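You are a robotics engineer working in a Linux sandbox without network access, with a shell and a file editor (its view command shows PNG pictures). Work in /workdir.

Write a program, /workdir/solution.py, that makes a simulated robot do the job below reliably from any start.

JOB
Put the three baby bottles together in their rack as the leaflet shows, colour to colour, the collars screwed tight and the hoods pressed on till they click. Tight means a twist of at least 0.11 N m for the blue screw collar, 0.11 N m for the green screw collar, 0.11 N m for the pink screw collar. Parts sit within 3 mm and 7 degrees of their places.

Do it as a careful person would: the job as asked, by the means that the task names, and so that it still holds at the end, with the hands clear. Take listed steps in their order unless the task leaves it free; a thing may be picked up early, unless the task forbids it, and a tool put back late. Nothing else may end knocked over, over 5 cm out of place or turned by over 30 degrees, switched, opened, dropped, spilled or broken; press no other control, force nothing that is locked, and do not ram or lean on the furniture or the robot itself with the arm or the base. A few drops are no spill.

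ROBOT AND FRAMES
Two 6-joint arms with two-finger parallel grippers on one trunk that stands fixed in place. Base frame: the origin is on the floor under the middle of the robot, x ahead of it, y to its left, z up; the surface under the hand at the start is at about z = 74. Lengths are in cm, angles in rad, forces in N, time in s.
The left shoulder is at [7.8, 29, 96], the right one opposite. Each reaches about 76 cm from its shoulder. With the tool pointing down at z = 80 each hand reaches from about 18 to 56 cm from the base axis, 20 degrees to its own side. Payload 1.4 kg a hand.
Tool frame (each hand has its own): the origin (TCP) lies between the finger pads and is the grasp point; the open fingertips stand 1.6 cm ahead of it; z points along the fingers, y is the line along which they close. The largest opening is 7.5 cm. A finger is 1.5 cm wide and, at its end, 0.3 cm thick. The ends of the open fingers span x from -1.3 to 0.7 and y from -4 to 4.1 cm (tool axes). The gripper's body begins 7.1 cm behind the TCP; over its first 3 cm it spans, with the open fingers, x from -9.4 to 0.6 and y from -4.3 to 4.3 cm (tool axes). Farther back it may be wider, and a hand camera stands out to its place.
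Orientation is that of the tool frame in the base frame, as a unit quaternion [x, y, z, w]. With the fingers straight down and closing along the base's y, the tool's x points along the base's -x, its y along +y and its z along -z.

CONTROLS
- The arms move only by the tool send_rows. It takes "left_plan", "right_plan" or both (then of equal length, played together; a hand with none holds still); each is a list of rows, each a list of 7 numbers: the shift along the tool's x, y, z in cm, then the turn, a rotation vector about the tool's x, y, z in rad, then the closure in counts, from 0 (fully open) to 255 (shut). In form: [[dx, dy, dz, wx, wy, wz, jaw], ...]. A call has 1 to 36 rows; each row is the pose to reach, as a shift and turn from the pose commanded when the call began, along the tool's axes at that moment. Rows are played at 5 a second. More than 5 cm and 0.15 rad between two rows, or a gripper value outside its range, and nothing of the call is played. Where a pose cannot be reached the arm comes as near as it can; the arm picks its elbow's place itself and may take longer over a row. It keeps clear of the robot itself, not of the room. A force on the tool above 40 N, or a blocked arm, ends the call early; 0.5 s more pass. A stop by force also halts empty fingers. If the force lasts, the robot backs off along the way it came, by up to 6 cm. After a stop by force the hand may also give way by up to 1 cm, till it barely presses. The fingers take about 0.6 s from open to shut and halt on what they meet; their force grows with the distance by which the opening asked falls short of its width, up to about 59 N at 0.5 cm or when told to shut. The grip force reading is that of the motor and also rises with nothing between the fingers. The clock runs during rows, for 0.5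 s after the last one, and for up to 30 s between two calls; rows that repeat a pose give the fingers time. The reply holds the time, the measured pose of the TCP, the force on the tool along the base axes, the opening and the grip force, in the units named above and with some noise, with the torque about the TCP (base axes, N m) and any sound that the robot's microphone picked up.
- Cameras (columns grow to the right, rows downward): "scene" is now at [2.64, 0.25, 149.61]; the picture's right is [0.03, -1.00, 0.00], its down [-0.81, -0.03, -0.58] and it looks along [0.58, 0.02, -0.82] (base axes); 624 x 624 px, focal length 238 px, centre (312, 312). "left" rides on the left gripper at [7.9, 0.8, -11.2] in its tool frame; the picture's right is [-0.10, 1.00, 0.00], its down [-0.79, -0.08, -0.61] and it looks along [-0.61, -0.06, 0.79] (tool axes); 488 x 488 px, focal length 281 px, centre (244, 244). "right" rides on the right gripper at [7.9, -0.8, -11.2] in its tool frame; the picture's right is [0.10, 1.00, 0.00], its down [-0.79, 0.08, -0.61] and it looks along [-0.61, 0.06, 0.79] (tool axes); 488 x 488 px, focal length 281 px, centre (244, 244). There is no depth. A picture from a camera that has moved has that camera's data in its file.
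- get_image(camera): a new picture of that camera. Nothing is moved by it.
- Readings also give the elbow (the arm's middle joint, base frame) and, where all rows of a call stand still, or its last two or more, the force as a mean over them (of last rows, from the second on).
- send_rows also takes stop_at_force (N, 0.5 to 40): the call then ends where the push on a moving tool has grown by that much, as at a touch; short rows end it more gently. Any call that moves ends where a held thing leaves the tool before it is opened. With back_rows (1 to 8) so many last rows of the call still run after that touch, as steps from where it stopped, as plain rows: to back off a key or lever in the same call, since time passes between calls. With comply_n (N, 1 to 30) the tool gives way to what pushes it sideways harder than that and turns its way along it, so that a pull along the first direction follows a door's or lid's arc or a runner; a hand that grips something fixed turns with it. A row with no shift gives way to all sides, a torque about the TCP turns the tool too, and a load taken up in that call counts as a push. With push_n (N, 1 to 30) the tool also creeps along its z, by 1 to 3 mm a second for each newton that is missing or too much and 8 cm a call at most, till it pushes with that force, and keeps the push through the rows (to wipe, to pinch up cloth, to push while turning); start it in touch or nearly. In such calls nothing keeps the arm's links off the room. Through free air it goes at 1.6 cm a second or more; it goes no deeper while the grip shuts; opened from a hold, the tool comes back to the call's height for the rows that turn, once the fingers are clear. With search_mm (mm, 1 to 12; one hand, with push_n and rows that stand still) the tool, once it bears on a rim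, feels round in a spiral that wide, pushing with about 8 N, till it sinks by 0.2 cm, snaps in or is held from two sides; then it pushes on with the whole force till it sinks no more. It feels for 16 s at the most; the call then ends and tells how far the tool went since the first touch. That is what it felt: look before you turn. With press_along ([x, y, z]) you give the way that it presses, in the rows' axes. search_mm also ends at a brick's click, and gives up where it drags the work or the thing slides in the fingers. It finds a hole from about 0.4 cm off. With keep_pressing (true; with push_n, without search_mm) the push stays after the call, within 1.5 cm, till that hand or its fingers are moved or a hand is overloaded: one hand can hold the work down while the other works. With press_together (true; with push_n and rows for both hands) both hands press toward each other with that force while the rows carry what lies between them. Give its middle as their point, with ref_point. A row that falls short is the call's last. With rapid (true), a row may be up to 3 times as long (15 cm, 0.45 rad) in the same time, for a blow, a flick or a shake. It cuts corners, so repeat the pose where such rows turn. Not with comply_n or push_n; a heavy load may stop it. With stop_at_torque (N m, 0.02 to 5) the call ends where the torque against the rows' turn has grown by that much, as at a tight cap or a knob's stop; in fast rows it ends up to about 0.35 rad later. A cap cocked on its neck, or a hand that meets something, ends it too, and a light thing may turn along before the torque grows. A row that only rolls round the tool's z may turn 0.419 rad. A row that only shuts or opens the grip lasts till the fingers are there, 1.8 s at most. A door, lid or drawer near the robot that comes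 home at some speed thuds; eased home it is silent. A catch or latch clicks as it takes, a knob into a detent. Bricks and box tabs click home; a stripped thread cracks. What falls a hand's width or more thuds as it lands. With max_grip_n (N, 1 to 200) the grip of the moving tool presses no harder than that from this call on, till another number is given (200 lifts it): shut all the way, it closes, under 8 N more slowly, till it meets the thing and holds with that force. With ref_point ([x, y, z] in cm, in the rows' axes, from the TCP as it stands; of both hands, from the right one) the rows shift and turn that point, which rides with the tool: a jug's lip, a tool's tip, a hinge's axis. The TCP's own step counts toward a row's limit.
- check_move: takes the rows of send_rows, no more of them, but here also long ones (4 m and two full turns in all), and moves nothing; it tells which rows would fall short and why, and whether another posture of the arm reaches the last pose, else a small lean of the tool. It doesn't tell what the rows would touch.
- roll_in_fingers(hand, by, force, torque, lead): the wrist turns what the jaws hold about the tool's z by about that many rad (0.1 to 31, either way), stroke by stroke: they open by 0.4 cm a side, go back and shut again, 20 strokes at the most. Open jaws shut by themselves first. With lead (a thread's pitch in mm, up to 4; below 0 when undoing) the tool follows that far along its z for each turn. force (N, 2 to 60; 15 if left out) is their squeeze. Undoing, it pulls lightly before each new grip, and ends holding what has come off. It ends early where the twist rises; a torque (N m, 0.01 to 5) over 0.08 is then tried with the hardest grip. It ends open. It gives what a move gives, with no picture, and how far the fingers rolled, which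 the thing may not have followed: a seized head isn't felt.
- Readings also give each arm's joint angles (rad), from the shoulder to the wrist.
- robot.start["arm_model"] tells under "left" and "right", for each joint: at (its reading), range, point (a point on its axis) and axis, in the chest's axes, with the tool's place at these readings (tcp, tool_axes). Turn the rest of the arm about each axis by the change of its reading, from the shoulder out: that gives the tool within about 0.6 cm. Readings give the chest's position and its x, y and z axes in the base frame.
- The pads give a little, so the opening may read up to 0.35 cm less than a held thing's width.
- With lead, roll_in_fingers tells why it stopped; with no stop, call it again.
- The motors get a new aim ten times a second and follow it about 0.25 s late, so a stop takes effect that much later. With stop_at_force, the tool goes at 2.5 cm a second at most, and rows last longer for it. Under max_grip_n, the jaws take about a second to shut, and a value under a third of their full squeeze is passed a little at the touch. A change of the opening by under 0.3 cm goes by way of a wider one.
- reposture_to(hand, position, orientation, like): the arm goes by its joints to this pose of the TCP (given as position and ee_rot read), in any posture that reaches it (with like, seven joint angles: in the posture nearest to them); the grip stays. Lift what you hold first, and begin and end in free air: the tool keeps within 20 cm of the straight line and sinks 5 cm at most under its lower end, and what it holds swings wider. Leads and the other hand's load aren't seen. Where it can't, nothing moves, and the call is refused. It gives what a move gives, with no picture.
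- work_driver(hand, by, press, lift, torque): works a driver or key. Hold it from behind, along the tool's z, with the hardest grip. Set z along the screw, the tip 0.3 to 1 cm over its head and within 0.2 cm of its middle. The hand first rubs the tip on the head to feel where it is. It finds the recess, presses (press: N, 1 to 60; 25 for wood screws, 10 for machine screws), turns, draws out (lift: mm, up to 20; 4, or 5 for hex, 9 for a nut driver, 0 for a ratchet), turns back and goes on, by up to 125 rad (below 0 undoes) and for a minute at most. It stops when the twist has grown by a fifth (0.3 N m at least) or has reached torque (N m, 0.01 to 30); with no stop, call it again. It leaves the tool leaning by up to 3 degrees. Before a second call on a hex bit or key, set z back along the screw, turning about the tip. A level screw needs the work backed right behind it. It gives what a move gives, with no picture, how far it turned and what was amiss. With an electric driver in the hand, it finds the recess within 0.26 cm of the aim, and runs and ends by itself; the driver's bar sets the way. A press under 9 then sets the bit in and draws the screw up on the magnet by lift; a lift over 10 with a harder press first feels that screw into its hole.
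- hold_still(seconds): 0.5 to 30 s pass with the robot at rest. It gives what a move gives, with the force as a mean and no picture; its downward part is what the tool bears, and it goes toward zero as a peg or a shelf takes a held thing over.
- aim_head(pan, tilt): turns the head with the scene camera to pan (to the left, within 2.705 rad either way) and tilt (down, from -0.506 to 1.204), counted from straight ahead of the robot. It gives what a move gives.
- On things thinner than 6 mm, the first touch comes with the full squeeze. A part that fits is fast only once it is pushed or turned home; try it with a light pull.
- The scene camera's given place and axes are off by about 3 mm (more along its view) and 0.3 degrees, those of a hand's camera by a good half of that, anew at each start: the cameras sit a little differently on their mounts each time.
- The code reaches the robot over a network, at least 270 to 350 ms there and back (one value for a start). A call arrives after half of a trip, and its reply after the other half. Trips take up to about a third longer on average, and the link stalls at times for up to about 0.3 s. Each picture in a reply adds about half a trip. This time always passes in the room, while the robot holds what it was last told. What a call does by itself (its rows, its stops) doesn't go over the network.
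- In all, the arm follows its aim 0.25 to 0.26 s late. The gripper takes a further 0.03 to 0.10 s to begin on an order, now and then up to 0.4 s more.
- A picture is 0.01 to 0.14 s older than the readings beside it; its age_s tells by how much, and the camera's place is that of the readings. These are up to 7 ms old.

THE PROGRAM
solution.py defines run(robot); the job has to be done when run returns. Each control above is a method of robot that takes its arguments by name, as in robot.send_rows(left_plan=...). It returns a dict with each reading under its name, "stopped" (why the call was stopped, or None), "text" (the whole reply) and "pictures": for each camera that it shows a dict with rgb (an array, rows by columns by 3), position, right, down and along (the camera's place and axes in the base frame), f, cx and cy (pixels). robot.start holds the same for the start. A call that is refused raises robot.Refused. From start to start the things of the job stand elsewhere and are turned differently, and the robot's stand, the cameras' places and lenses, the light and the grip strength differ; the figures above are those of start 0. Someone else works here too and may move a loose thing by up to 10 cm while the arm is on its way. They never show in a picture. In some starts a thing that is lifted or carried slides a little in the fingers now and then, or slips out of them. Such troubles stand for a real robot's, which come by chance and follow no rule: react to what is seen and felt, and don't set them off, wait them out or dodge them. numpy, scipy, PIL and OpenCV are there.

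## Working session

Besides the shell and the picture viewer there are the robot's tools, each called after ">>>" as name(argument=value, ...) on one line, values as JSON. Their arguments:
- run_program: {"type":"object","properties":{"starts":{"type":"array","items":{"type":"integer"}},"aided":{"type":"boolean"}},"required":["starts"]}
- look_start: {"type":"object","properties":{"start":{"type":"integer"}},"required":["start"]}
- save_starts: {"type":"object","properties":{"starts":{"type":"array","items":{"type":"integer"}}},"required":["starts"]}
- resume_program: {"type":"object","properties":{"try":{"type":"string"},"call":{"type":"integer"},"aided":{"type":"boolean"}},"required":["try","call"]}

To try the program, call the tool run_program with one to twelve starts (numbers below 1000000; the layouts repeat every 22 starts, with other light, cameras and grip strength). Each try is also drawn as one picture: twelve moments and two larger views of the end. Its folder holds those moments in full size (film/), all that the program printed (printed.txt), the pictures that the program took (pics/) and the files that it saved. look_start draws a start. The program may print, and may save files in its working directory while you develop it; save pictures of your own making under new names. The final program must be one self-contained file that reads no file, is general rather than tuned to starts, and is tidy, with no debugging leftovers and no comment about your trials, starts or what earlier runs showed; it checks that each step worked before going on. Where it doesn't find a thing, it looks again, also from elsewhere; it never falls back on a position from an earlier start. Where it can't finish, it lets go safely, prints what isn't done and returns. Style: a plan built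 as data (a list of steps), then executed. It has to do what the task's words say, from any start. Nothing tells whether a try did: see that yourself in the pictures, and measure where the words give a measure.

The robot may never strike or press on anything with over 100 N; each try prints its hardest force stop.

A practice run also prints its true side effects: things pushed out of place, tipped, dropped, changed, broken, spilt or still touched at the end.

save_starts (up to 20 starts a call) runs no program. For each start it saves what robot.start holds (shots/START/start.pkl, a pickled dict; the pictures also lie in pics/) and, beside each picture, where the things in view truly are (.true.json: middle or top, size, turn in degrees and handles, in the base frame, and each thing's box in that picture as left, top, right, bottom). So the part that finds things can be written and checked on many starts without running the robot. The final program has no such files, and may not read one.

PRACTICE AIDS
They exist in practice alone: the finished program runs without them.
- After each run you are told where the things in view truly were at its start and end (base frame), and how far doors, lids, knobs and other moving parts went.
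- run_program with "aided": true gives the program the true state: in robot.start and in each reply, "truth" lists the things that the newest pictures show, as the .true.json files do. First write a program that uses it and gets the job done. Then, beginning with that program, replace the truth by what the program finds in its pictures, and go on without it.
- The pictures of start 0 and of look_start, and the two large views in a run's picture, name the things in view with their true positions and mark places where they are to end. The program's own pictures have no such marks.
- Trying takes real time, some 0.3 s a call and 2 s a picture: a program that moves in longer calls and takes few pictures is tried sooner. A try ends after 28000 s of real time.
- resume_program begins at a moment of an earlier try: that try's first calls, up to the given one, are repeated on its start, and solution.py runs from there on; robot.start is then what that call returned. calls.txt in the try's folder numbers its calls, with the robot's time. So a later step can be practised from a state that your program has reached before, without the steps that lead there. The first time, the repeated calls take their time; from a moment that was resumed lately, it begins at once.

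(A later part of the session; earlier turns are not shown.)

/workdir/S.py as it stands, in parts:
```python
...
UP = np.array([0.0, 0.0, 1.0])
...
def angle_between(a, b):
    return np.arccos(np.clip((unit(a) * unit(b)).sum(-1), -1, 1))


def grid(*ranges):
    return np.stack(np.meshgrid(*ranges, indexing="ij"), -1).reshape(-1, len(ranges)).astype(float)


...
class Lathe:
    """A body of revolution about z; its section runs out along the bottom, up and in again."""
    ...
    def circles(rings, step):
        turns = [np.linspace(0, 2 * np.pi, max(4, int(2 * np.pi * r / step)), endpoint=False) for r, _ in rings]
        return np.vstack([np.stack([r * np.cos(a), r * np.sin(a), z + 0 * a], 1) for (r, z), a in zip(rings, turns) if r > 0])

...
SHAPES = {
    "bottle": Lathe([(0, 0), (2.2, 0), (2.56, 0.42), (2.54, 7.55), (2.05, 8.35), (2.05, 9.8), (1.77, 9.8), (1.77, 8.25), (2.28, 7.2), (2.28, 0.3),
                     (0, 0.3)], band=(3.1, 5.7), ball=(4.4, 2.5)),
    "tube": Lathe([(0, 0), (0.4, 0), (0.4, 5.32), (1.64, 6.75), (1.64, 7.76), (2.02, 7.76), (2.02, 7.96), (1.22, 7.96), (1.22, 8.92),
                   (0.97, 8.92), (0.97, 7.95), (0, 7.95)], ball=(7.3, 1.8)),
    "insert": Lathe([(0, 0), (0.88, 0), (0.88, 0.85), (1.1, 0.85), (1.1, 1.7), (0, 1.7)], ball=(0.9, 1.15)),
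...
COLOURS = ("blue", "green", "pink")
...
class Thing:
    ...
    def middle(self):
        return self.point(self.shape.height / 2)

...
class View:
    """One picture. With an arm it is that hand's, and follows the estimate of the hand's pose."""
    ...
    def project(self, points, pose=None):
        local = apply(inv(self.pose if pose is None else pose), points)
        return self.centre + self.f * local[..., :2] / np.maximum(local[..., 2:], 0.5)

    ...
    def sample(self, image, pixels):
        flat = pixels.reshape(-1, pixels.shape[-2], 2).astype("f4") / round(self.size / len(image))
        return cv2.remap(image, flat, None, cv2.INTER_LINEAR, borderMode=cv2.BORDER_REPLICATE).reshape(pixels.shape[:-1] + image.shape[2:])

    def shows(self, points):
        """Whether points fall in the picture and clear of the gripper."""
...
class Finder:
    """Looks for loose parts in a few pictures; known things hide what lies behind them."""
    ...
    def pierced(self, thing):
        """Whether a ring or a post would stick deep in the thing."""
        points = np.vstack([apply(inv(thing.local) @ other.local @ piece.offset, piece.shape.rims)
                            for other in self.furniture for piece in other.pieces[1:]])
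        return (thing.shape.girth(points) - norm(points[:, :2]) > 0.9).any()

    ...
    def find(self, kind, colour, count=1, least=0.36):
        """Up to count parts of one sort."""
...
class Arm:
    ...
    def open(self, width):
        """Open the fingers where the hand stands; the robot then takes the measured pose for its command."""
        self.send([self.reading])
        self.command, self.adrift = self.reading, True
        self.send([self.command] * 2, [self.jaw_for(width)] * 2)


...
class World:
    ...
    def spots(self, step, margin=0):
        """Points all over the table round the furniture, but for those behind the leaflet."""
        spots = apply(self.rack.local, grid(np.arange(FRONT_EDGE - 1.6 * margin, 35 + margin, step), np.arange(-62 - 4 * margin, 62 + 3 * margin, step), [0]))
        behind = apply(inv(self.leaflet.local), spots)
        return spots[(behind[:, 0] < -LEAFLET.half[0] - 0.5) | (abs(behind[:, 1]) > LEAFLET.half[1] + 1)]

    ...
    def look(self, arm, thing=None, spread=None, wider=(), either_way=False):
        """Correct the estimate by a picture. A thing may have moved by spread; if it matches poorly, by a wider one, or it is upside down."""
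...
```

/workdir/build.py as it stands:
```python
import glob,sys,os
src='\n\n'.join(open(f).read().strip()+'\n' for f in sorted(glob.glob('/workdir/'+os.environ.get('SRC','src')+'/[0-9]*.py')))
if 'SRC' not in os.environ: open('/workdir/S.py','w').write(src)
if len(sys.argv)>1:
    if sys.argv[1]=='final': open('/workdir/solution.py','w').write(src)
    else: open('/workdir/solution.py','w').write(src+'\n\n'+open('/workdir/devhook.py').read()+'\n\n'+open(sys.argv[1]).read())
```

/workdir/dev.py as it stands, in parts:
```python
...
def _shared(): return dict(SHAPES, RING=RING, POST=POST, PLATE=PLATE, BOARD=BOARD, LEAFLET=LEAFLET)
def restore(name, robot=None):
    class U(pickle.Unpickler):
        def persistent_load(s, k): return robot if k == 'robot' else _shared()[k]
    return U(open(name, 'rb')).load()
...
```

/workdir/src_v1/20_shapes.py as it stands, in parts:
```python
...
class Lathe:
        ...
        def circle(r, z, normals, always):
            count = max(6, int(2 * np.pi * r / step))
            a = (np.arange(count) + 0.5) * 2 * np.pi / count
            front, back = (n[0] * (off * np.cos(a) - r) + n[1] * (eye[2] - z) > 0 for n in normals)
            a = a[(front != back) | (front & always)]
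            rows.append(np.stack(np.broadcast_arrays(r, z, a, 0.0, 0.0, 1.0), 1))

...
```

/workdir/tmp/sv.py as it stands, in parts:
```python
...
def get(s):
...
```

```bash
cd /workdir; cat src/20_shapes.py | sed -n 1,400p | grep -n -A22 "^TINTS\|^class Thing\|^SHAPES"; sed -n 1,52p runs/065_start252/log.txt | cut -c1-140 | grep LOOK; cat dev.py; cat tmp/svall.sh
```

```text
119:SHAPES = {
120-    "bottle": Lathe([(0, 0), (2.2, 0), (2.56, 0.42), (2.54, 7.55), (2.05, 8.35), (2.05, 9.8), (1.77, 9.8), (1.77, 8.25), (2.28, 7.2), (2.28, 0.3),
121-                     (0, 0.3)], band=(3.1, 5.7), ball=(4.4, 2.5)),
122-    "tube": Lathe([(0, 0), (0.4, 0), (0.4, 5.32), (1.64, 6.75), (1.64, 7.76), (2.02, 7.76), (2.02, 7.96), (1.22, 7.96), (1.22, 8.92),
123-                   (0.97, 8.92), (0.97, 7.95), (0, 7.95)], ball=(7.3, 1.8)),
124-    "insert": Lathe([(0, 0), (0.88, 0), (0.88, 0.85), (1.1, 0.85), (1.1, 1.7), (0, 1.7)], ball=(0.9, 1.15)),
125-    "teat": Lathe([(0, 0), (2.03, 0), (2.03, 0.3), (1.57, 0.3), (1.57, 2.23), (1.1, 2.88), (0.57, 3.5), (0.57, 4.3), (0.45, 4.62), (0, 4.7)],
126-                  ball=(1.2, 2.0)),
127-    "collar": Lathe([(2.19, 0), (2.51, 0), (2.55, 1.88), (2.12, 1.88), (2.12, 2.55), (1.6, 2.55), (1.6, 1.68), (2.19, 1.68)], ball=(1.2, 2.55)),
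128-    "hood": Lathe([(0, 0), (2.49, 0), (2.45, 1.35), (2.43, 3.0), (2.19, 4.17), (1.59, 4.78), (0, 4.8)], ball=(2.2, 2.8)),
129-}
130-RING = Lathe([(2.65, 0.8), (3.08, 0.8), (3.08, 2.8), (2.82, 2.8), (2.65, 2.5)])
131-POST = Lathe([(0, 0.8), (1.0, 0.8), (1.0, 4.8), (0.55, 4.8), (0.55, 2.0), (0, 2.0)])
132-PLATE, BOARD, LEAFLET = Slab(9.5, 28, 0.8), Slab(30, 24.5, 0.8), Slab(30, 42, 0.5)
133-
134-# Tints on the red-green and yellow-blue axes, counted from the grey of the table; (0, 0) stands for none.
135:TINTS = {"blue": (-0.58, -0.66), "green": (-0.68, 0.26), "pink": (0.76, 0.04), "insert": (0.63, 1.05), "teat": (0.22, 0.44),
136-         "tube": (-0.06, -0.1), "bottle": (-0.05, -0.1), "board": (0.33, 0.59), None: (0, 0)}
137-COLOURS = ("blue", "green", "pink")
138-
139-
140-class Piece:
141-    """A shape at an offset, with a tint for each sort of its edges."""
142-
143-    def __init__(self, shape, offset=(0, 0, 0), body=None, band=None, depth=1.0):
144-        self.shape, self.offset = shape, shift(offset)
145-        self.tints = depth * np.array([TINTS[None], TINTS[body], TINTS[band]])
146-
147-
148:class Thing:
149-    """A rigid thing; its pose is in the tool's frame while it is held."""
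150-
151-    def __init__(self, kind, pose, colour=None, pieces=None):
152-        self.kind, self.colour, self.local = kind, colour, pose
153-        self.pieces = pieces or [Piece(SHAPES[kind], body=kind if kind in TINTS else colour, band=colour, depth=0.45 if kind == "hood" else 1)]
154-        self.shape = self.pieces[0].shape
155-        self.holder, self.inspections, self.surprises = None, 0, 0
156-        self.seated = self.clicked = False
157-
158-    def __str__(self):
159-        return f"{self.colour} {self.kind}" if self.colour else self.kind
160-
161-    def pose(self):
162-        return self.holder.tool() @ self.local if self.holder else self.local
163-
164-    def point(self, height):
165-        return pos(self.pose() @ shift(0, 0, height))
166-
167-    def middle(self):
168-        return self.point(self.shape.height / 2)
169-
170-    def nudge(self, d):
  #6 LOOK q=0.92 n=308  
  #9 LOOK q=0.81 n=522 l dp [-0.03  0.14 -0.13] dw [ 2.4  2.1 -5.8] 
  #11 LOOK q=0.88 n=269 l dp [-0.21 -0.01 -0.3 ] dw [-1.1 -0.2  0.2] 
  #13 LOOK q=0.77 n=288 l dp [-0.3  -0.4   0.09] dw [-1.1  0.4 -0.3] 
  #15 LOOK q=0.76 n=159 l dp [-0.    0.06  0.02] dw [ 0.1 -0.   0.1] 
  #17 LOOK q=0.81 n=511 l dp [ 0.08  0.14 -0.08] dw [ 0.3 -0.2 -0. ] 
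  #19 LOOK q=0.85 n=511 l dp [ 0.25  0.25 -0.63] dw [ 1.  -0.5  0.3] 
  #22 LOOK q=0.83 n=434 r dp [-0.53 -0.57  0.12] dw [-0.6  1.5 -0.1] 
  #24 LOOK q=0.88 n=223 r dp [ 0.16  0.04 -0.12] dw [ 0.5 -0.6 -0.2] 
  #26 LOOK q=0.92 n=177 r dp [0.03 0.1  0.06] dw [ 0.3 -0.3 -0. ] 
  #28 LOOK q=1.00 n=136 r dp [-0.06 -0.06  0.05] dw [ 0.   0.1 -0.1] 
  #30 LOOK q=0.82 n=418 r dp [-0.03 -0.11 -0.06] dw [-0.1 -0.1 -0. ] 
  #32 LOOK q=0.89 n=425 r dp [-0.29 -0.08 -0.09] dw [-0.4 -0.5 -0.1] 
  #36 LOOK q=0.89 n=388 l dp [0.1  0.11 0.05] dw [ 0.3 -0.4 -0. ] tube:[-0.11  0.39  0.03]/1d s0.99n88 
  #38 LOOK q=0.93 n=407 l dp [-0.23 -0.45 -0.  ] dw [-0.8 -0.1  0.1] 
  #40 LOOK q=0.84 n=459 l dp [-0.03  0.05  0.15] dw [-0.3 -0.2 -0.1] 
  #42 LOOK q=0.87 n=445 l dp [ 0.06 -0.13  0.13] dw [ 0.  -0.   0.1] 
  #44 LOOK q=0.87 n=847 l dp [ 0.13  0.12 -0.01] dw [ 0.5 -0.2 -0.1] 
  #47 LOOK q=0.89 n=464 r dp [-0.08 -0.16 -0.02] dw [-0.4  0.2 -0. ] 
  #49 LOOK q=0.96 n=362 r dp [ 0.07  0.02 -0.05] dw [ 0.5 -0.5  0. ] 
  #51 LOOK q=0.93 n=535 r dp [ 0.06 -0.04 -0.12] dw [ 0.3  0.1 -0.1] 
  #53 LOOK q=0.96 n=360 r dp [ 0.03  0.09 -0.11] dw [ 0.1 -0.  -0. ] 
  #55 LOOK q=0.85 n=794 r dp [-0.12 -0.18 -0.04] dw [-0.3 -0.2  0.4] 
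"""offline helpers"""
import sys; sys.path.insert(0,'/workdir')
import S, pickle, glob, os
from S import *
np.set_printoptions(precision=2, suppress=True, linewidth=200)
def _shared(): return dict(SHAPES, RING=RING, POST=POST, PLATE=PLATE, BOARD=BOARD, LEAFLET=LEAFLET)
def restore(name, robot=None):
    class U(pickle.Unpickler):
        def persistent_load(s, k): return robot if k == 'robot' else _shared()[k]
    return U(open(name, 'rb')).load()
NOSHADE = np.zeros((*MAP_SIZE, 2), 'f4')
def load(name, shade=None):
    """world, view (as before the fit), truth"""
    w, arm, p, truth = restore(name)
    p = dict(p, rgb=cv2.imdecode(p['rgb'], 1)); v = View(p, getattr(w, 'shade', NOSHADE) if shade is None else shade, arm.mount if arm else w.head, arm); v.rgb = p['rgb']
    return w, v, truth
def calls(run):
    out = []
    with open(f'/workdir/runs/{run}/calls.pkl', 'rb') as f:
        while True:
            try: out.append(pickle.load(f))
            except EOFError: return out
def side_view(v, pose, r=3.4, z0=-.5, z1=11.5, k=60):
    """picture resampled on the plane through the thing's axis, facing the camera"""
    eye = apply(inv(pose), v.eye[None])[0]; b = np.arctan2(eye[1], eye[0])
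    Z, R = np.meshgrid(np.arange(z1, z0, -1 / k), np.arange(-r, r, 1 / k), indexing='ij')
    d = np.hypot(*eye[:2]); c = abs(R) / d
    a = b + np.sign(R) * np.arccos(c)
    P = np.stack([abs(R) * np.cos(a), abs(R) * np.sin(a), Z], -1)
    px = v.project(apply(pose, P.reshape(-1, 3))).reshape(R.shape + (2,)).astype('f4')
    im = cv2.remap(v.rgb[..., ::-1].copy(), px, None, cv2.INTER_CUBIC)
    for z in range(int(np.ceil(z0)), int(z1) + 1):
        y = int((z1 - z) * k); cv2.line(im, (0, y), (12, y), (0, 255, 255)); cv2.putText(im, str(z), (12, y + 4), 0, .4, (0, 255, 255))
    for x in range(-int(r), int(r) + 1):
        X = int((x + r) * k); cv2.line(im, (X, 0), (X, 12), (0, 255, 255))
    return im
def kind_of(n): return 'hood' if 'hood' in n else n.split()[-1]
def true_pose(t):
    T = rot(2, rad(t['yaw'])) @ rot(0, rad(t['tilt'])) if t['tilt'] else np.eye(4)
    return shift(t['centre']) @ T @ shift(0, 0, -t['size'][2] / 2)
def survey_dir(s): return glob.glob(f'/workdir/runs/02[23]_start{s}')[0]
def truth_of(s):
    out = []
    for t in pickle.load(open(survey_dir(s) + '/truth.pkl', 'rb')):
        k = kind_of(t['name'])
        if k in SHAPES and not any(kind_of(o['name']) == k and norm(np.array(o['centre']) - t['centre']) < 1.5 for o in out): out.append(t)
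    return out
cd /workdir; python3 build.py; cd tmp; (python3 sv.py 0 $@ > a.txt 2>&1 & python3 sv.py 1 $@ > b.txt 2>&1; wait); sort -n a.txt b.txt | cut -c1-330
```

```bash
cd /workdir; python3 -c "
import cv2,glob,numpy as np
fs=sorted(glob.glob('runs/065_start252/pics/0[0-5][0-9]_*.png'))
fs=[f for f in fs if 'right' in f][1:12]+[f for f in fs if 'scene' in f][-1:]
print(fs)
ims=[cv2.resize(cv2.imread(f),(488,488)) for f in fs]
cv2.imwrite('tmp/m252.png',np.vstack([np.hstack(ims[i:i+4]) for i in (0,4,8)]))
"
```

```text
['runs/065_start252/pics/027_right.png', 'runs/065_start252/pics/029_right.png', 'runs/065_start252/pics/032_right.png', 'runs/065_start252/pics/034_right.png', 'runs/065_start252/pics/037_right.png', 'runs/065_start252/pics/039_right.png', 'runs/065_start252/pics/058_right.png', 'runs/065_start252/pics/042_scene.png']Traceback (most recent call last):
  File "<string>", line 7, in <module>
    cv2.imwrite('tmp/m252.png',np.vstack([np.hstack(ims[i:i+4]) for i in (0,4,8)]))
                                          ~~~~~~~~~^^^^^^^^^^^^
    return _nx.concatenate(arrs, 1, dtype=dtype, casting=casting)
           ~~~~~~~~~~~~~~~^^^^^^^^^^^^^^^^^^^^^^^^^^^^^^^^^^^^^^^
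ValueError: need at least one array to concatenate
```

View /workdir/tmp/m252.png

```text
The path /workdir/tmp/m252.png does not exist. Please provide a valid path.
```

```bash
cd /workdir; python3 -c "
import cv2,glob,numpy as np
fs=sorted(glob.glob('runs/065_start252/pics/0[0-7][0-9]_*.png'))
fs=[f for f in fs if 'right' in f][1:8]+[f for f in fs if 'scene' in f][-1:]
print(fs)
ims=[cv2.resize(cv2.imread(f),(440,440)) for f in fs]
cv2.imwrite('tmp/m252.png',np.vstack([np.hstack(ims[i:i+4]) for i in (0,4)]))
"; cat src/60_world.py
```

```text
['runs/065_start252/pics/027_right.png', 'runs/065_start252/pics/029_right.png', 'runs/065_start252/pics/032_right.png', 'runs/065_start252/pics/034_right.png', 'runs/065_start252/pics/037_right.png', 'runs/065_start252/pics/039_right.png', 'runs/065_start252/pics/058_right.png', 'runs/065_start252/pics/042_scene.png']
# ---------------------------------------------------------------------------
# The world: the things, the room round them and ways that keep clear of both.
# ---------------------------------------------------------------------------

ON_TABLE = np.array([1, 1, 0.02, 0.003, 0.003, 0.02])
FRONT_EDGE, FAR = -22.3, 4.0


class World:
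    def __init__(self, robot):
        self.robot = robot
        self.estimate = Estimate()
        self.arms = [Arm(robot, "left", 1), Arm(robot, "right", -1)]
        self.arms[0].partner, self.arms[1].partner = self.arms[::-1]
        self.head = Mount()
        self.things, self.furniture, self.room, self.walls = [], [], [], []
        self.floor, self.berth, self.shade = TABLE, 0, np.zeros((*MAP_SIZE, 2), "f4")
        self.random = np.random.default_rng(0)
        self.estimate.reset(self.head, np.r_[0.3, 0.3, 0.4, rad([0.3] * 3)])
        for arm in self.arms:
            self.estimate.reset(arm, arm.error_prior())
            self.estimate.reset(arm.mount, np.r_[0.14, 0.14, 0.28, rad([0.17] * 3)])

    def add(self, thing, spread):
        self.things.append(thing)
        self.estimate.reset(thing, thing.scatter(spread))
        return thing

    def leeway(self, thing, spread):
        """The spread as it goes for a loose part: on the level, its height and its tilt are known."""
        return spread * ([1, 1, 0.2, 0.1, 0.1, 1] if on_the_level(thing.shape, thing.local, self.furniture) else 1)

    def furnish(self, view):
        """Find the rack, the two boards and the leaflet, and fence off the side wall; whether the rack was seen."""
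        rings = [Piece(RING, (0, (1 - k) * RING_PITCH, 0), colour) for k, colour in enumerate(COLOURS)]
        rack = Thing("rack", shift(48, 0, TABLE), pieces=[Piece(PLATE)] + rings)
        if find_flat(view, rack, 26) < 0.2:
            return False
        self.rack = self.add(rack, 0.3 * ON_TABLE)
        self.furniture = [rack]
        for side in (1, -1):
            posts = [Piece(POST, (k * POST_PITCH, 0, 0)) for k in (-1, 0, 1) if side > 0]
            board = Thing("board", rack.local @ shift(0, 30 * side, 0), pieces=[Piece(BOARD, body="board")] + posts)
            if find_flat(view, board, 10) > 0.2:
                self.furniture.append(self.add(board, 0.3 * ON_TABLE))
        fit = Fit(view, self.things, self.estimate)
        fit.refine((2, 2))
        fit.commit()
        self.walls = [(np.array([0, -1.0, 0]), -rack.local[1, 3] - 63)]
        self.leaflet = Thing("leaflet", rack.local @ shift(19.5, 0, 0.2) @ rot(1, rad(-61)) @ shift(15, 0, 0), pieces=[Piece(LEAFLET)])
        find_flat(view, self.leaflet, 18, 0.35)
        self.room.append(self.leaflet)
        self.map_light(view)
        return True

    def map_light(self, view):
        """Map the tint of the bare table, which differs between sun and shade."""
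        spots, cells = self.spots(1), grid(*map(np.arange, MAP_SIZE), [1])[:, [1, 0, 2]] @ MAP[:3].T
        tints = view.sample(view.tones, view.project(spots))[:, 1:]
        bare = view.shows(spots) & (floor_under(spots, self.furniture) == TABLE) & (norm(tints) < 0.25)
        self.shade += np.median(tints[bare][KDTree(spots[bare]).query(cells, 200)[1]], 1).reshape(self.shade.shape)

    def nearer_arm(self, point):
        return min(self.arms, key=lambda arm: norm(point - arm.base))

    def spots(self, step, margin=0):
        """Points all over the table round the furniture, but for those behind the leaflet."""
        spots = apply(self.rack.local, grid(np.arange(FRONT_EDGE - 1.6 * margin, 35 + margin, step), np.arange(-62 - 4 * margin, 62 + 3 * margin, step), [0]))
        behind = apply(inv(self.leaflet.local), spots)
        return spots[(behind[:, 0] < -LEAFLET.half[0] - 0.5) | (abs(behind[:, 1]) > LEAFLET.half[1] + 1)]

    def view(self, arm=None):
        name = arm.name if arm else "scene"
        if arm:
            arm.age(self.estimate)
        return View(self.robot.get_image(camera=name)["pictures"][name], self.shade, arm.mount if arm else self.head, arm)

    def align(self, view, doubted):
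        """Fit a hand's picture; the doubted thing and others whose places are vague are searched for on their own."""
        fit = Fit(view, self.things, self.estimate)
        vague = [thing for thing in fit.things if thing is doubted or (thing.kind in SHAPES and len(fit.outlines[thing][0]) > 12 and
                 np.trace(self.estimate.of(thing)[:3, :3]) * view.scale(thing.middle()) ** 2 > 25)]
        if np.trace(self.estimate.of(view.mount)) > 0.05:
            fit.find_mount()
        fit.find_hand()
        fit.refine((4, 3), leave_out=vague)
        for thing in vague:
            fit.find_thing(thing)
        fit.refine((3, 3))
        fit.trace()
        fit.refine((2, 2), least=0.3)
        return fit

    def second_guess(self, fit, doubted, item, cov, merit, flip=np.eye(4)):
        """Fit the picture again with item freer by cov, or the doubted thing flipped, and keep that fit if it is clearly better."""
        found, before = fit.total, self.estimate.cov.copy()
        fit.nudge(-found)
        if doubted:
            doubted.local = doubted.local @ flip
        self.estimate.loosen(item, cov)
        wider = self.align(fit.view, doubted)
        if merit(wider) > merit(fit) + 0.12:
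            return wider
        wider.nudge(-wider.total)
        if doubted:
            doubted.local = doubted.local @ inv(flip)
        self.estimate.cov = before
        fit.nudge(found)
        return fit

    def look(self, arm, thing=None, spread=None, wider=(), either_way=False):
        """Correct the estimate by a picture. A thing may have moved by spread; if it matches poorly, by a wider one, or it is upside down."""
        def match(fit):
            return fit.support[thing]

        if thing:
            self.estimate.loosen(thing, thing.scatter(spread))
        fit = self.align(self.view(arm), thing)
        if fit.quality() < 0.7:
            cov = 0.5 * arm.error_prior() + np.diag(np.r_[np.zeros(21), [0.4] * 3, [0.02] * 3] ** 2)
            fit = self.second_guess(fit, thing, arm, cov, Fit.quality)
        if either_way and match(fit) < 0.8 and abs(unit(thing.middle() - fit.view.eye) @ thing.pose()[:3, 2]) < np.cos(rad(25)):
            fit = self.second_guess(fit, thing, thing, thing.scatter(spread), match, thing.shape.flip)
        for spread, enough in zip(wider, (0.78, 0.5)):
            if match(fit) < enough:
                fit = self.second_guess(fit, thing, thing, thing.scatter(spread), match)
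        fit.commit()
        return fit

    @contextmanager
    def wary(self, height=0, berth=0):
        """For a while, the hands keep this high above the table, and this much farther from everything."""
        for arm in self.arms:
            self.park(arm)
        self.floor, self.berth = TABLE + height, berth
        try:
            yield
        finally:
            self.floor, self.berth = TABLE, 0

    def clearances(self, arm, q, width, held=None, ignore=()):
        """Gaps (cm) at the postures q: a column for the floor and one for each obstacle near; held are points in the tool's frame."""
        fingers = finger_points(FINGER_POINTS, width)
        hand = np.vstack([fingers, arm.spheres[:, :3]] + ([] if held is None else [held]))
        centres, sizes = arm.links(q)
        points = np.concatenate([apply(arm.tool(q), hand), centres], 1)
        radii = np.r_[np.zeros(len(fingers)), arm.spheres[:, 3], np.zeros(len(hand) - len(fingers) - len(arm.spheres)), sizes] + self.berth
        gaps = [(points[..., 2] - self.floor - radii).min(1)]
        gaps += [(points @ normal - offset - radii * np.where(radii > 4, 1.5, 1)).min(1) for normal, offset in self.walls]
        gaps.append(arm.off_trunk(q, width))
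        low, high = points.min((0, 1)), points.max((0, 1))
        for thing in self.things + self.room:
            if thing.holder or thing in ignore:
                continue
            gap = np.full(len(q), FAR)
            for piece in thing.pieces:
                shape, pose = piece.shape, thing.pose() @ piece.offset
                middle = apply(pose, shape.middle[None])[0]
                box = (abs(axes(pose)) @ shape.half if isinstance(shape, Slab) else shape.reach) + FAR
                if (middle + box + 6.5 > low).all() and (middle - box - 6.5 < high).all():
                    which, point = np.nonzero(abs(points[..., 2] - middle[2]) - radii < np.max(box * UP))
                    near = (abs(points[which, point] - middle) - radii[point, None] < box).all(1)
                    which, point = which[near], point[near]
                    column = gaps[0] if thing in self.furniture and piece is thing.pieces[0] else gap
                    np.minimum.at(column, which, shape.distance(apply(inv(pose), points[which, point])) - radii[point])
            if gap.min() < FAR:
                gaps.append(gap)
        return np.minimum(np.stack(gaps, 1), FAR)

    def apart(self, arm, q):
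        """The gap between an arm at the postures q and the other arm."""
        def bulk(arm, q):
            centres, sizes = arm.links(q)
            hand = apply(forward(arm.base, q), np.array([[0, 0, -1], [-4.4, 0, -7], [-4.4, 0, -14], [7, 0, -12]]))
            return np.concatenate([centres, hand], -2), np.r_[sizes, 5, 7, 4, 3.5]

        (mine, r), (theirs, s) = bulk(arm, q), bulk(arm.partner, arm.partner.q)
        return (norm(mine[:, :, None] - theirs) - r[:, None] - s).min((1, 2))

    def route(self, arm, goal, width):
        """Joint waypoints to goal that keep the arm and what it holds clear of everything."""
        held = apply(arm.held.local, arm.held.shape.skin) if arm.held else None
        ends = self.clearances(arm, np.array([arm.q, goal]), width, held).min(1)

        def shortfall(way):
            way = np.vstack([arm.q, way])
            counts = [int(abs((b - a) * [60, 50, 45, 25, 20, 12]).sum() / 2.5) + 2 for a, b in zip(way[:-1], way[1:])]
            q = np.vstack([np.linspace(a, b, n) for a, b, n in zip(way[:-1], way[1:], counts)])
            tcp = pos(forward(arm.base, q))
            needed = np.minimum(2.5, np.minimum(ends[0] + 0.2 * norm(tcp - tcp[0]), ends[1] + 0.2 * norm(tcp - tcp[-1])) - 0.25)
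            gaps = np.minimum(self.clearances(arm, q, width, held).min(1), self.apart(arm, q) - 1)
            return max((needed - gaps).max(), 0)

        def raised(q, height):
            lifted, margin = arm.solve(shift(0, 0, height) @ arm.tool(q))
            return lifted if margin > 0.05 else q - height / 55 * np.array([0, 1, 0, 0, 0, 0])

        ways = [[goal]]
        for a, b in sorted(grid([0, 4, 8, 13, 19], [0, 4, 8, 13, 19]).tolist(), key=sum)[1:]:
            ways.append([raised(arm.q, a)] * (a > 0) + [raised(goal, b)] * (b > 0) + [goal])
        for _ in range(40):
            a, b = raised(arm.q, self.random.uniform(3, 15)), raised(goal, self.random.uniform(3, 15))
            via = (a + b) / 2 + self.random.normal(size=6) * [0.15, 0.3, 0.3, 0.3, 0.3, 0.5] - [0, 0.25, 0, 0, 0, 0]
            ways.append([a, np.clip(via, JOINT_LOW + [0, 0.1, 0.6, 0.1, 0.1, 0.1], JOINT_HIGH - 0.1), b, goal])
        tried = []
        for way in ways:
            tried.append(shortfall(way))
            if tried[-1] == 0:
                return way
        if min(tried) > 0.7:
            raise Trouble("no free way was found")
        return ways[int(np.argmin(tried))]

    def travel(self, arm, goal, width=None):
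        """Go to a posture (or a pose of the tool) by a free way, the fingers opening to width meanwhile."""
        if goal.ndim == 2:
            goal, margin = arm.solve(goal)
            if margin < 0:
                raise Trouble("the place is out of reach")
        arm.anchor()
        path = arm.joint_path(self.route(arm, goal, max(arm.width, width or 0)))
        jaws = None if width is None else [arm.jaw] * (len(path) // 3) + [arm.jaw_for(width)] * (len(path) - len(path) // 3)
        arm.follow(path, jaws=jaws)

    def park(self, arm):
        posture = np.array([0.1 * arm.side, -0.45, 1.55, 1.35, 0, 0])
        if abs(arm.q - posture).max() > 0.1:
            self.travel(arm, posture)

    def peer(self, arm, target, far, lean, turn):
        """Look at a point from about this distance, lean and side (degrees); None if no free posture does that."""
        choices = grid(np.arange(-20, 71, 5), np.arange(-60, 61, 15), far * np.array([0.85, 1, 1.15]))
        out, camera = target - arm.base, np.array([7.9, 0.8 * arm.side, -11.2])
        tools = (shift(target) @ rot(2, np.arctan2(out[1], out[0]) + rad(choices[:, 1])) @ rot(1, np.pi - rad(choices[:, 0]))
                 @ shift(-camera - choices[:, 2:] * unit(np.array([-0.3, -0.03 * arm.side, 0.95]))))
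        q, margin = arm.solve(tools)
        order = np.argsort(abs(choices - [lean, turn, far]) @ [1, 0.7, 115 / far])
        for k in order[(margin[order] > 0.1) & (tools[order, 2, 3] > TABLE + 10)]:
            if self.clearances(arm, q[k:k + 1], OPEN).min() > 3.5 and self.apart(arm, q[k:k + 1])[0] > 3:
                with suppress(Trouble):
                    self.travel(arm, q[k], OPEN)
                return self.look(arm)

    def attach(self, arm, thing, spread):
        """A part goes with the fingers, which have pushed it to their middle."""
        local = inv(arm.tool()) @ thing.local
        thing.local = shift(0, local[1, 2] * (pos(local) @ local[:3, 2]) - local[1, 3], 0) @ local
        thing.holder, thing.inspections, arm.held, arm.gripped = arm, 0, thing, arm.width
        self.estimate.reset(thing, thing.scatter(spread))

    def detach(self, arm, pose, spread):
        thing = arm.held
        thing.local, thing.holder, arm.held = pose, None, None
        self.estimate.reset(thing, thing.scatter(spread))
```

View /workdir/tmp/m252.png

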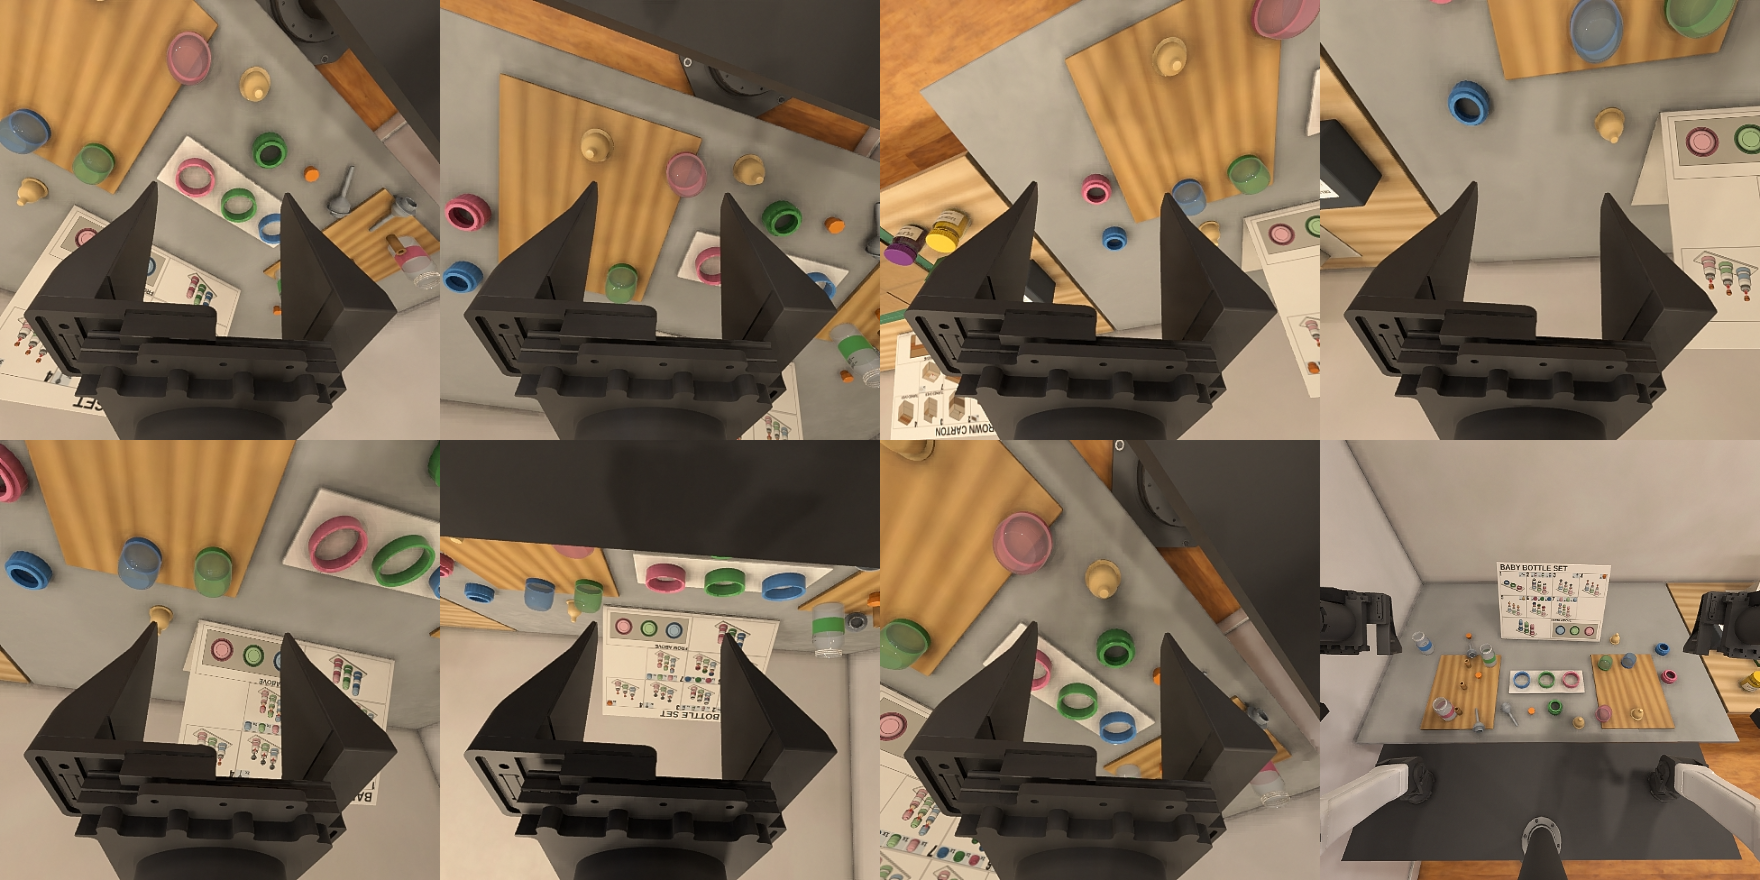

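```bash
cd /workdir; cat tmp/sv.py; ls data/sv | head -80 | paste -sd' '; ls data/sv/$(ls data/sv | tail -1) | head -30 | paste -sd' '; tail -70 tmp/sv_after3.txt | cut -c1-200
```

```text
from dev import *
import time
def get(s):
    w,pics,U=restore(f'/workdir/data/sv/{s}.pkl'); views=[]
    w.shade=NOSHADE.copy(); p,arm,m=[x for x in pics if x[1] is None][0]
    w.map_light(View(dict(p,rgb=cv2.imdecode(p['rgb'],1)),w.shade,m))
    greys={}
    for p,arm,m in pics:
        if arm: m.grey=greys.get(arm.name)
        rgb=cv2.imdecode(p['rgb'],1); v=View(dict(p,rgb=rgb),w.shade,m,arm); greys[arm and arm.name]=m.grey; v.rgb=rgb; views.append(v)
    return w,views,U
def all_starts(): return sorted(int(os.path.basename(f)[:-4]) for f in glob.glob('/workdir/data/sv/*.pkl'))
def do(s):
    w,views,U=get(s); t0=time.time(); F=Finder(views,w.furniture,w.things,w.spots(0.6)); found=[]
    for (k,c),n in PARTS.items(): found+=F.find(k,c,n,0.42)
    out=[];used=set()
    for t in found:
        m=[(i,u) for i,u in enumerate(U) if kind_of(u['name'])==t.kind and norm(t.middle()-u['centre'])<2.2]
        F.known.remove(t); sc=F.score(t,F.witnesses(t.middle())); F.known.append(t)
        tilt=np.degrees(angle_between(t.local[:3,2],UP))
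        if not m and t.colour=='pink' and t.kind!='bottle' and sc>0.55: continue
        if not m: out.append(f'FALSE? {t}{t.middle()[:2].round()} t{tilt:.0f} s{sc:.2f}')
        else:
            used.add(m[0][0]);u=m[0][1]
            if abs(tilt-u['tilt'])>20 or (t.kind!='bottle' and u['tilt']>20 and u['tilt']<160 and angle_between(t.local[:3,2],true_pose(u)[:3,2])>0.4): out.append(f'pose {t}{t.middle()[:2].round()} t{tilt:.0f}/{u["tilt"]}')
            elif sc<0.48: out.append(f'weak {t} {sc:.2f}')
    out+=[f"MISSED {u['name']}{u['centre']} t{u['tilt']}" for i,u in enumerate(U) if i not in used]
    print(s,f'{len(found)}/{len(U)} {time.time()-t0:.0f}s',*out,sep=' | ',flush=True)
if __name__=='__main__':
    for s in ([int(a) for a in sys.argv[2:]] or all_starts())[int(sys.argv[1])::2]: do(s)
0.pkl 1.pkl 10.pkl 11.pkl 12.pkl 13.pkl 14.pkl 15.pkl 16.pkl 17.pkl 18.pkl 19.pkl 2.pkl 20.pkl 21.pkl 22.pkl 23.pkl 24.pkl 25.pkl 27.pkl 28.pkl 29.pkl 3.pkl 31.pkl 33.pkl 34.pkl 36.pkl 4.pkl 5.pkl 50.pkl 55.pkl 6.pkl 63.pkl 7.pkl 8.pkl 9.pkl
data/sv/9.pkltail: cannot open 'tmp/sv_after3.txt' for reading: No such file or directory
```

```bash
cd /workdir; grep -l "data/sv" tmp/*.py | head; ls runs/065_start252/snap | head -30 | paste -sd' '; ls runs/065_start252/ | head -12 | paste -sd' '; ls tmp/*.txt | paste -sd' '
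```

```text
tmp/sv.py
tmp/sv_cache.py
0006.jpg 0006.pkl 0007.pkl 0009.jpg 0009.pkl 0011.jpg 0011.pkl 0013.jpg 0013.pkl 0015.jpg 0015.pkl 0017.jpg 0017.pkl 0019.jpg 0019.pkl 0022.jpg 0022.pkl 0024.jpg 0024.pkl 0026.jpg 0026.pkl 0028.jpg 0028.pkl 0030.jpg 0030.pkl 0032.jpg 0032.pkl 0034.pkl 0036.jpg 0036.pkl
calls.pkl calls.txt film film.png log.txt pics printed.txt snap solution.py step0000.pkl step0055.pkl step0084.pkl
tmp/a.txt tmp/b.txt tmp/pl_after.txt
```

```bash
cd /workdir; cat tmp/sv_cache.py; cat src/40_fit.py
```

```text
from dev import *
import copy
runs=[d for d in sorted(glob.glob('/workdir/runs/0*')) if os.path.basename(d)[:3] in sys.argv[2].split(',')]
os.makedirs('/workdir/data/sv',exist_ok=True)
for d in runs[int(sys.argv[1])::2]:
    s=int(d.split('start')[1]); fs=sorted(glob.glob(d+'/snap/*.pkl'))[:11]; out=[]; TT=[]
    if s<22:
        w=restore(sorted(glob.glob('/workdir/runs/034_start22/snap/*.pkl'))[0])[0]; w.head.grey=None; fs=[]
        for d_ in pickle.load(open(f'/workdir/data/survey{s}.pkl','rb'))[0]:
            G=d_['G'];p=dict(rgb=d_['png'],position=G[:3,3],right=G[:3,0],down=G[:3,1],along=G[:3,2],f=d_['f'],cx=d_['c'][0],cy=d_['c'][1])
            arm=None if d_['cam']=='scene' else w.arms[d_['cam']=='right']
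            if arm: arm.q=d_['q'];arm.width=d_['width'];arm.camera=inv(forward(arm.base,arm.q))@camera_pose(p);arm.age(w.estimate)
            v=View(dict(p,rgb=cv2.imdecode(p['rgb'],1)),arm.mount if arm else w.head,arm)
            if not arm: w.furnish(v)
            else: w.view=lambda a,v=v:v; w.look(arm)
            a=copy.deepcopy(arm); out.append((p,a,a.mount if a else w.head))
    for k,f in enumerate(fs):
        w,arm,p,T=restore(f); TT+=T or []
        rgb=cv2.imdecode(p['rgb'],1); v=View(dict(p,rgb=rgb),arm.mount if arm else w.head,arm)
        if not arm: w.furnish(v)
        else:
            w.view=lambda a,v=v:v; w.look(arm)
        out.append((p,arm,v.mount,))
    U=list(truth_of(s%22))
    for t in TT:
        if kind_of(t['name']) in SHAPES and not any(kind_of(o['name'])==kind_of(t['name']) and norm(np.array(o['centre'])-t['centre'])<2.5 for o in U):U.append(t)
    del w.view
    ids={id(v):k for k,v in sys.modules['dev']._shared().items()}
    class P(pickle.Pickler):
        def persistent_id(s,o): return ids.get(id(o))
    with open(f'/workdir/data/sv/{s}.pkl','wb') as f:P(f).dump((w,out,U))
    print(s,len(U),end='; ',flush=True)
class Fit:
    """Brings the estimate into line with one picture."""

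    def __init__(self, view, things, estimate):
        self.view, self.estimate = view, estimate
        self.things = [thing for thing in things if thing.holder in (None, view.arm)]
        self.total = np.zeros(len(estimate.cov))
        self.information = np.zeros_like(estimate.cov)
        self.support, self.count, self.outlines = Counter(), Counter(), {}
        self.random = np.random.default_rng(0)
        self.trace()

    def trace(self, things=None):
        for thing in things or self.things:
            self.outlines[thing] = self.view.outline(thing, self.things)

    def edges(self, thing):
        points, tangents, tints = self.outlines[thing]
        pose = thing.pose()
        return apply(pose, points), tangents @ axes(pose).T, tints

    def nudge(self, d):
        self.total = self.total + d
        self.estimate.nudge(d)
        self.view.locate()

    def search(self, cov, pixels_at, normals, tints, blurs=(5, 2.5, 1.3)):
        """The displacement, drawn from cov, under which edges agree best with the picture."""
        values, vectors = np.linalg.eigh(cov)
        root = vectors * np.sqrt(np.maximum(values, 0))
        spread = norm(pixels_at(root.T) - pixels_at(np.zeros((1, 6)))).mean(1)
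        best = np.zeros((1, 6))
        for k, blur in enumerate(blurs):
            if blur > 1.5 * spread.max() and k < len(blurs) - 1:
                continue
            first = len(best) == 1
            count = int(np.clip(25 * np.prod(1 + 1.5 * spread / blur), 100, 2500)) if first else 400
            noise = self.random.normal(size=(count, 6)) * (1.3 if first else np.minimum(0.7, 0.8 * blur / (spread + 1e-9)))
            trial = np.vstack([best, best[np.arange(count) % len(best)] + noise])
            score = np.concatenate([self.view.agreement(pixels_at(part @ root.T), normals, tints, blur).mean(1)
                                    for part in np.array_split(trial, 1 + count // 400)])
            best = trial[np.argsort((trial ** 2).sum(1) * 0.004 / blur - score)[:8]]
        return root @ best[0]

    def take(self, item, link, d):
        """Nudge everything as is likeliest if link @ item's error is d."""
        block = self.estimate.blocks[item]
        cross = self.estimate.cov[:, block] @ link.T
        self.nudge(cross @ np.linalg.solve(link @ cross[block], d))

    def fingers(self):
        view, (points, tangents) = self.view, along_line(FINGER_OUTLINE, 0.25)
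        return apply(view.tool, finger_points(points, view.width)), finger_points(tangents, 0) @ axes(view.tool).T, np.zeros((2 * len(points), 2))

    def find_mount(self):
        """Shift a hand's camera to where the outlines of its fingers have the dark on their inner side."""
        view, (points, tangents, _) = self.view, self.fingers()
        inward = 1.5 * view.normals(points, tangents)[1] * np.repeat([[1], [-1]], len(points) // 2, 0)
        moves, brightness = grid(*[np.linspace(-0.5, 0.5, 21)] * 2, np.linspace(-1, 1, 21)), view.tones[..., 0].copy()
        pixels = view.project(points, view.pose @ shift(moves))
        contrast = np.tanh((view.sample(brightness, pixels - inward) - view.sample(brightness, pixels + inward)) / 0.4).mean(1)
        self.take(view.mount, np.eye(3, 6), moves[contrast.argmax()])

    def find_hand(self):
        view = self.view
        found = [self.edges(thing) for thing in self.things if not thing.holder]
        points, tangents, tints = (column[::1 + len(column) // 350] for column in map(np.vstack, zip(*found)))
        if len(points) > 20:
            link, camera = view.arm.error_map(view.q), view.given @ view.mount.offset
            d = self.search(link @ self.estimate.of(view.arm) @ link.T, lambda d: view.project(points, displaced(view.tool, d) @ camera),
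                            view.normals(points, tangents)[1], tints)
            self.take(view.arm, link, d)
            self.trace()

    def find_thing(self, thing):
        points, _, tints = self.outlines[thing]
        if len(points) > 8:
            parent = self.view.tool if thing.holder else np.eye(4)
            d = self.search(self.estimate.of(thing), lambda d: self.view.project(apply(parent @ displaced(thing.local, d), points)),
                            self.view.normals(*self.edges(thing)[:2])[1], tints)
            self.take(thing, np.eye(6), d)
            self.trace([thing])

    def measure(self, thing, points, tangents, tints, reach):
        """Normal equations from the edges of one thing (None: the fingers)."""
        view, blocks = self.view, self.estimate.blocks
        pixels, normals = view.normals(points, tangents)
        miss, strength = view.find_edges(pixels, normals, tints, reach)
        pull = np.c_[normals * view.f, -(normals * (pixels - view.centre)).sum(1)] @ axes(view.pose).T
        pull /= ((points - view.eye) @ view.pose[:3, 2])[:, None]

        def about(origin, frame=np.eye(4)):
            return np.c_[pull @ axes(frame), np.cross(points - origin, pull) @ axes(frame)]

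        columns = {view.mount: -about(view.eye, view.tool @ view.given)}
        if thing:
            columns[thing] = about(pos(thing.pose()), view.tool if thing.holder else np.eye(4))
            if view.arm and not thing.holder:
                columns[view.arm] = -about(pos(view.tool)) @ view.arm.error_map(view.q)
        weight = (strength > 0.02) / (1 + (miss / (0.3 * reach)) ** 2) ** 2 * min(1, 40 / len(miss)) / 0.6 ** 2
        # The edges of one thing err together by a part of a pixel, and most so in the size that they give it.
        middle = points.mean(0)
        shared = about(middle, along(middle, unit(middle - view.eye)))
        shared *= np.array([0.2, 0.2, 0.7 if thing and thing.kind in SHAPES else 0.25, 0.2, 0.2, 0.2]) / (np.sqrt((shared ** 2).mean(0)) + 1e-6)
        J = np.c_[np.hstack(list(columns.values())), miss]
        rest = J - shared @ np.linalg.solve((shared.T * weight) @ shared + np.eye(6), (shared.T * weight) @ J)
        self.support[thing], self.count[thing] = ((abs(rest[:, -1]) < 1.2) & (strength > 0.025)).mean(), len(miss)
        normal = (J[:, :-1].T * weight) @ rest
        return np.r_[tuple(blocks[item] for item in columns)], normal[:, :-1], normal[:, -1]

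    def refine(self, reaches, leave_out=(), least=0.0):
        """Pull the edges onto the picture's; with things left out, what the others do not tell stays as it was found."""
        view, cov, start = self.view, self.estimate.cov, self.total * bool(leave_out)
        for reach in reaches:
            found = [(thing, *self.edges(thing)) for thing in self.things if thing not in leave_out]
            if view.arm and not view.arm.held and view.width > 2.2:
                found.append((None, *self.fingers()))
            self.information, slope = np.zeros_like(cov), np.zeros(len(cov))
            for thing, points, tangents, tints in found:
                if len(points) >= 6:
                    index, information, pull = self.measure(thing, points, tangents, tints, reach)
                    if self.support[thing] >= least:
                        self.information[np.ix_(index, index)] += information
                        slope[index] += pull
            total = start + cov @ np.linalg.solve(np.eye(len(cov)) + self.information @ cov, slope + self.information @ (self.total - start))
            self.nudge(total - self.total)

    def quality(self):
        """The share of the expected edges that were found."""
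        seen = [thing for thing in self.things if not thing.holder]
        return (10 + sum(self.support[thing] * self.count[thing] for thing in seen)) / (10 + sum(self.count[thing] for thing in seen))

    def commit(self):
        cov = self.estimate.cov
        cov = cov @ np.linalg.inv(np.eye(len(cov)) + self.information @ cov)
        self.estimate.cov = (cov + cov.T) / 2
```

```bash
cd /workdir; cat > tmp/sv_cache2.py <<'EOF'
from dev import *
import copy
for d in [d for d in sorted(glob.glob('/workdir/runs/%s*' % sys.argv[2]))][int(sys.argv[1])::2]:
    s=int(d.split('start')[1]); fs=sorted(glob.glob(d+'/snap/*.pkl'))[1:14]; out=[]
    for k,f in enumerate(fs):
        w_,arm,p,T=restore(f)
        if k and (arm is None or any(t.kind in SHAPES for t in w_.things)): break
        w=w_
        v=View(dict(p,rgb=cv2.imdecode(p['rgb'],1)),w.shade,arm.mount if arm else w.head,arm)
        if arm:
            w.view=lambda a,v=v:v; w.look(arm); del w.view
        out.append((p,arm,v.mount))
    U=restore(f'/workdir/data/sv/{s%22}.pkl')[2]
    ids={id(v):k for k,v in sys.modules['dev']._shared().items()}
    class P(pickle.Pickler):
        def persistent_id(s,o): return ids.get(id(o))
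    with open(f'/workdir/data/sv/{s}.pkl','wb') as f:P(f).dump((w,out,U))
    print(s,len(out),len(U),end='; ',flush=True)
EOF
python3 build.py; cd tmp; (python3 sv_cache2.py 0 065 & python3 sv_cache2.py 1 065; wait) 2>&1 | tail -5
cat > t252.py <<'EOF'
from sv import *
w,views,U=get(252); F=Finder(views,w.furniture,w.things,w.spots(0.6))
_b=Finder.best_at
def b(s,k,c,cen):
    r=_b(s,k,c,cen); t=r[1]
    if r[0]>.3: print('  ',k,c,round(r[0],2),t.middle(),round(np.degrees(angle_between(t.local[:3,2],UP))), 'pierced',s.pierced(t))
    return r
Finder.best_at=b
for c in COLOURS: print(c,[t.middle() for t in F.find('collar',c,1,.42)])
for c in COLOURS: print(c,[t.middle() for t in F.find('hood',c,1,.42)])
for v in views:
    for nm,P in (('green',[30.1,-5.1,74]),('pink',[42.1,-49.1,74])):
        pts=Lathe.circles([(1.85,2.55),(2.3,1.88)],0.4)+P
        if v.shows(pts).mean()>.7: print(v.arm and v.arm.name,nm,np.median(v.sample(v.tones,v.project(pts)),0),np.median(v.sample(v.rgb,v.project(pts)),0),v.mount.grey)
EOF
python3 t252.py 2>&1 | head -70
```

```text
243 13 16; 244 13 16; 248 13 17; 247 13 16; 252 13 16; 256 13 16; 258 13 16; 260 13 16; 261 13 16; 264 13 16;    collar blue 0.89 [ 55.21 -50.58  75.28] 0 pierced False
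blue [array([ 55.21, -50.58,  75.28])]
   collar green 0.5 [30.14 -5.3  75.28] 0 pierced False
   collar green 0.5 [30.14 -5.24 75.28] 0 pierced False
   collar green 0.38 [ 46.77 -25.36  76.08] 0 pierced False
   collar green 0.38 [ 46.76 -25.36  76.08] 0 pierced False
   collar green 0.34 [ 47.4  -34.1   76.08] 0 pierced False
   collar green 0.34 [ 47.48 -34.14  76.08] 0 pierced False
   collar green 0.58 [ 42.28 -49.18  75.28] 0 pierced False
green [array([ 42.28, -49.18,  75.28])]
   collar pink 0.39 [ 27.54 -21.47  76.08] 0 pierced False
   collar pink 0.38 [ 27.55 -21.52  76.08] 0 pierced False
   collar pink 0.3 [27.83 31.5  76.08] 0 pierced False
   collar pink 0.3 [ 40.16 -12.4   77.35] 90 pierced False
   collar pink 0.49 [ 39.92 -11.65  76.08] 180 pierced False
   collar pink 0.31 [30.15 -5.28 75.28] 0 pierced False
   collar pink 0.31 [30.15 -5.28 75.28] 0 pierced False
   collar pink 0.6 [ 41.32 -48.45  76.54] 90 pierced False
   collar pink 0.33 [ 46.46 -25.35  76.08] 0 pierced False
   collar pink 0.33 [ 46.44 -25.38  76.08] 0 pierced False
   collar pink 0.33 [ 47.42 -34.16  76.08] 0 pierced False
   collar pink 0.34 [ 47.47 -34.18  76.08] 0 pierced False
   collar pink 0.34 [ 36.31 -11.6   77.18] 73 pierced True
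   collar pink 0.34 [ 36.35 -11.49  77.17] 73 pierced True
   collar pink 0.59 [ 41.28 -48.33  76.55] 90 pierced False
   collar pink 0.3 [27.83 31.59 76.08] 0 pierced False
   collar pink 0.38 [ 27.54 -21.47  76.08] 0 pierced False
   collar pink 0.38 [ 27.55 -21.48  76.08] 0 pierced False
   collar pink 0.77 [ 42.49 -49.44  75.28] 0 pierced False
pink []
   hood blue 0.85 [ 48.54 -34.65  77.2 ] 0 pierced False
blue [array([ 48.54, -34.65,  77.2 ])]
   hood green 0.74 [ 47.56 -25.27  77.2 ] 0 pierced False
green [array([ 47.56, -25.27,  77.2 ])]
   hood pink 0.55 [ 27.4  -21.41  77.2 ] 0 pierced False
pink [array([ 27.4 , -21.41,  77.2 ])]
None green [ 4.62 -0.61  0.18] [ 83. 120.  71.] [0.11 0.16]
None pink [4.94 0.72 0.07] [190. 109. 119.] [0.11 0.16]
left green [ 4.47 -0.64  0.23] [ 72. 109.  63.] [0.04 0.14]
left green [ 4.41 -0.65  0.24] [ 66. 104.  56.] [0.04 0.14]
right green [ 4.71 -0.68  0.21] [ 93. 140.  75.] [0.12 0.22]
right green [ 4.56 -0.69  0.23] [ 81. 124.  66.] [0.12 0.22]
right pink [4.92 0.77 0.05] [198. 107. 116.] [0.12 0.22]
right pink [5.05 0.73 0.05] [220. 127. 135.] [0.12 0.22]
right green [ 4.01  0.03 -0.01] [49. 44. 37.] [0.12 0.22]
```

```bash
cd /workdir/tmp; cat > t252b.py <<'EOF'
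from sv import *
ims=[]
for s in (252,248,256):
    w,views,U=get(s)
    for k in (6,12):
        v=views[k]; im=v.rgb[...,::-1].copy(); print(s,k,v.eye)
        for (x,z),col in (((17.7,86),(0,0,255)),((10,86),(0,255,0)),((10,90),(255,255,0))):
            for a,b in v.project(grid([x],np.arange(-44,44,.4),[z])): cv2.circle(im,(int(a),int(b)),1,col)
        ims.append(im)
cv2.imwrite('m.png',np.vstack([np.hstack(ims[0::2]),np.hstack(ims[1::2])]))
EOF
python3 t252b.py
```

```text
252 6 [ 5.87 20.16 93.27]
252 12 [  2.97 -11.89  93.38]
248 6 [ 4.22 10.26 96.58]
248 12 [  3.19 -11.25  93.71]
256 6 [ 9.44  6.41 93.64]
256 12 [ 10.17 -11.36  93.1 ]
```

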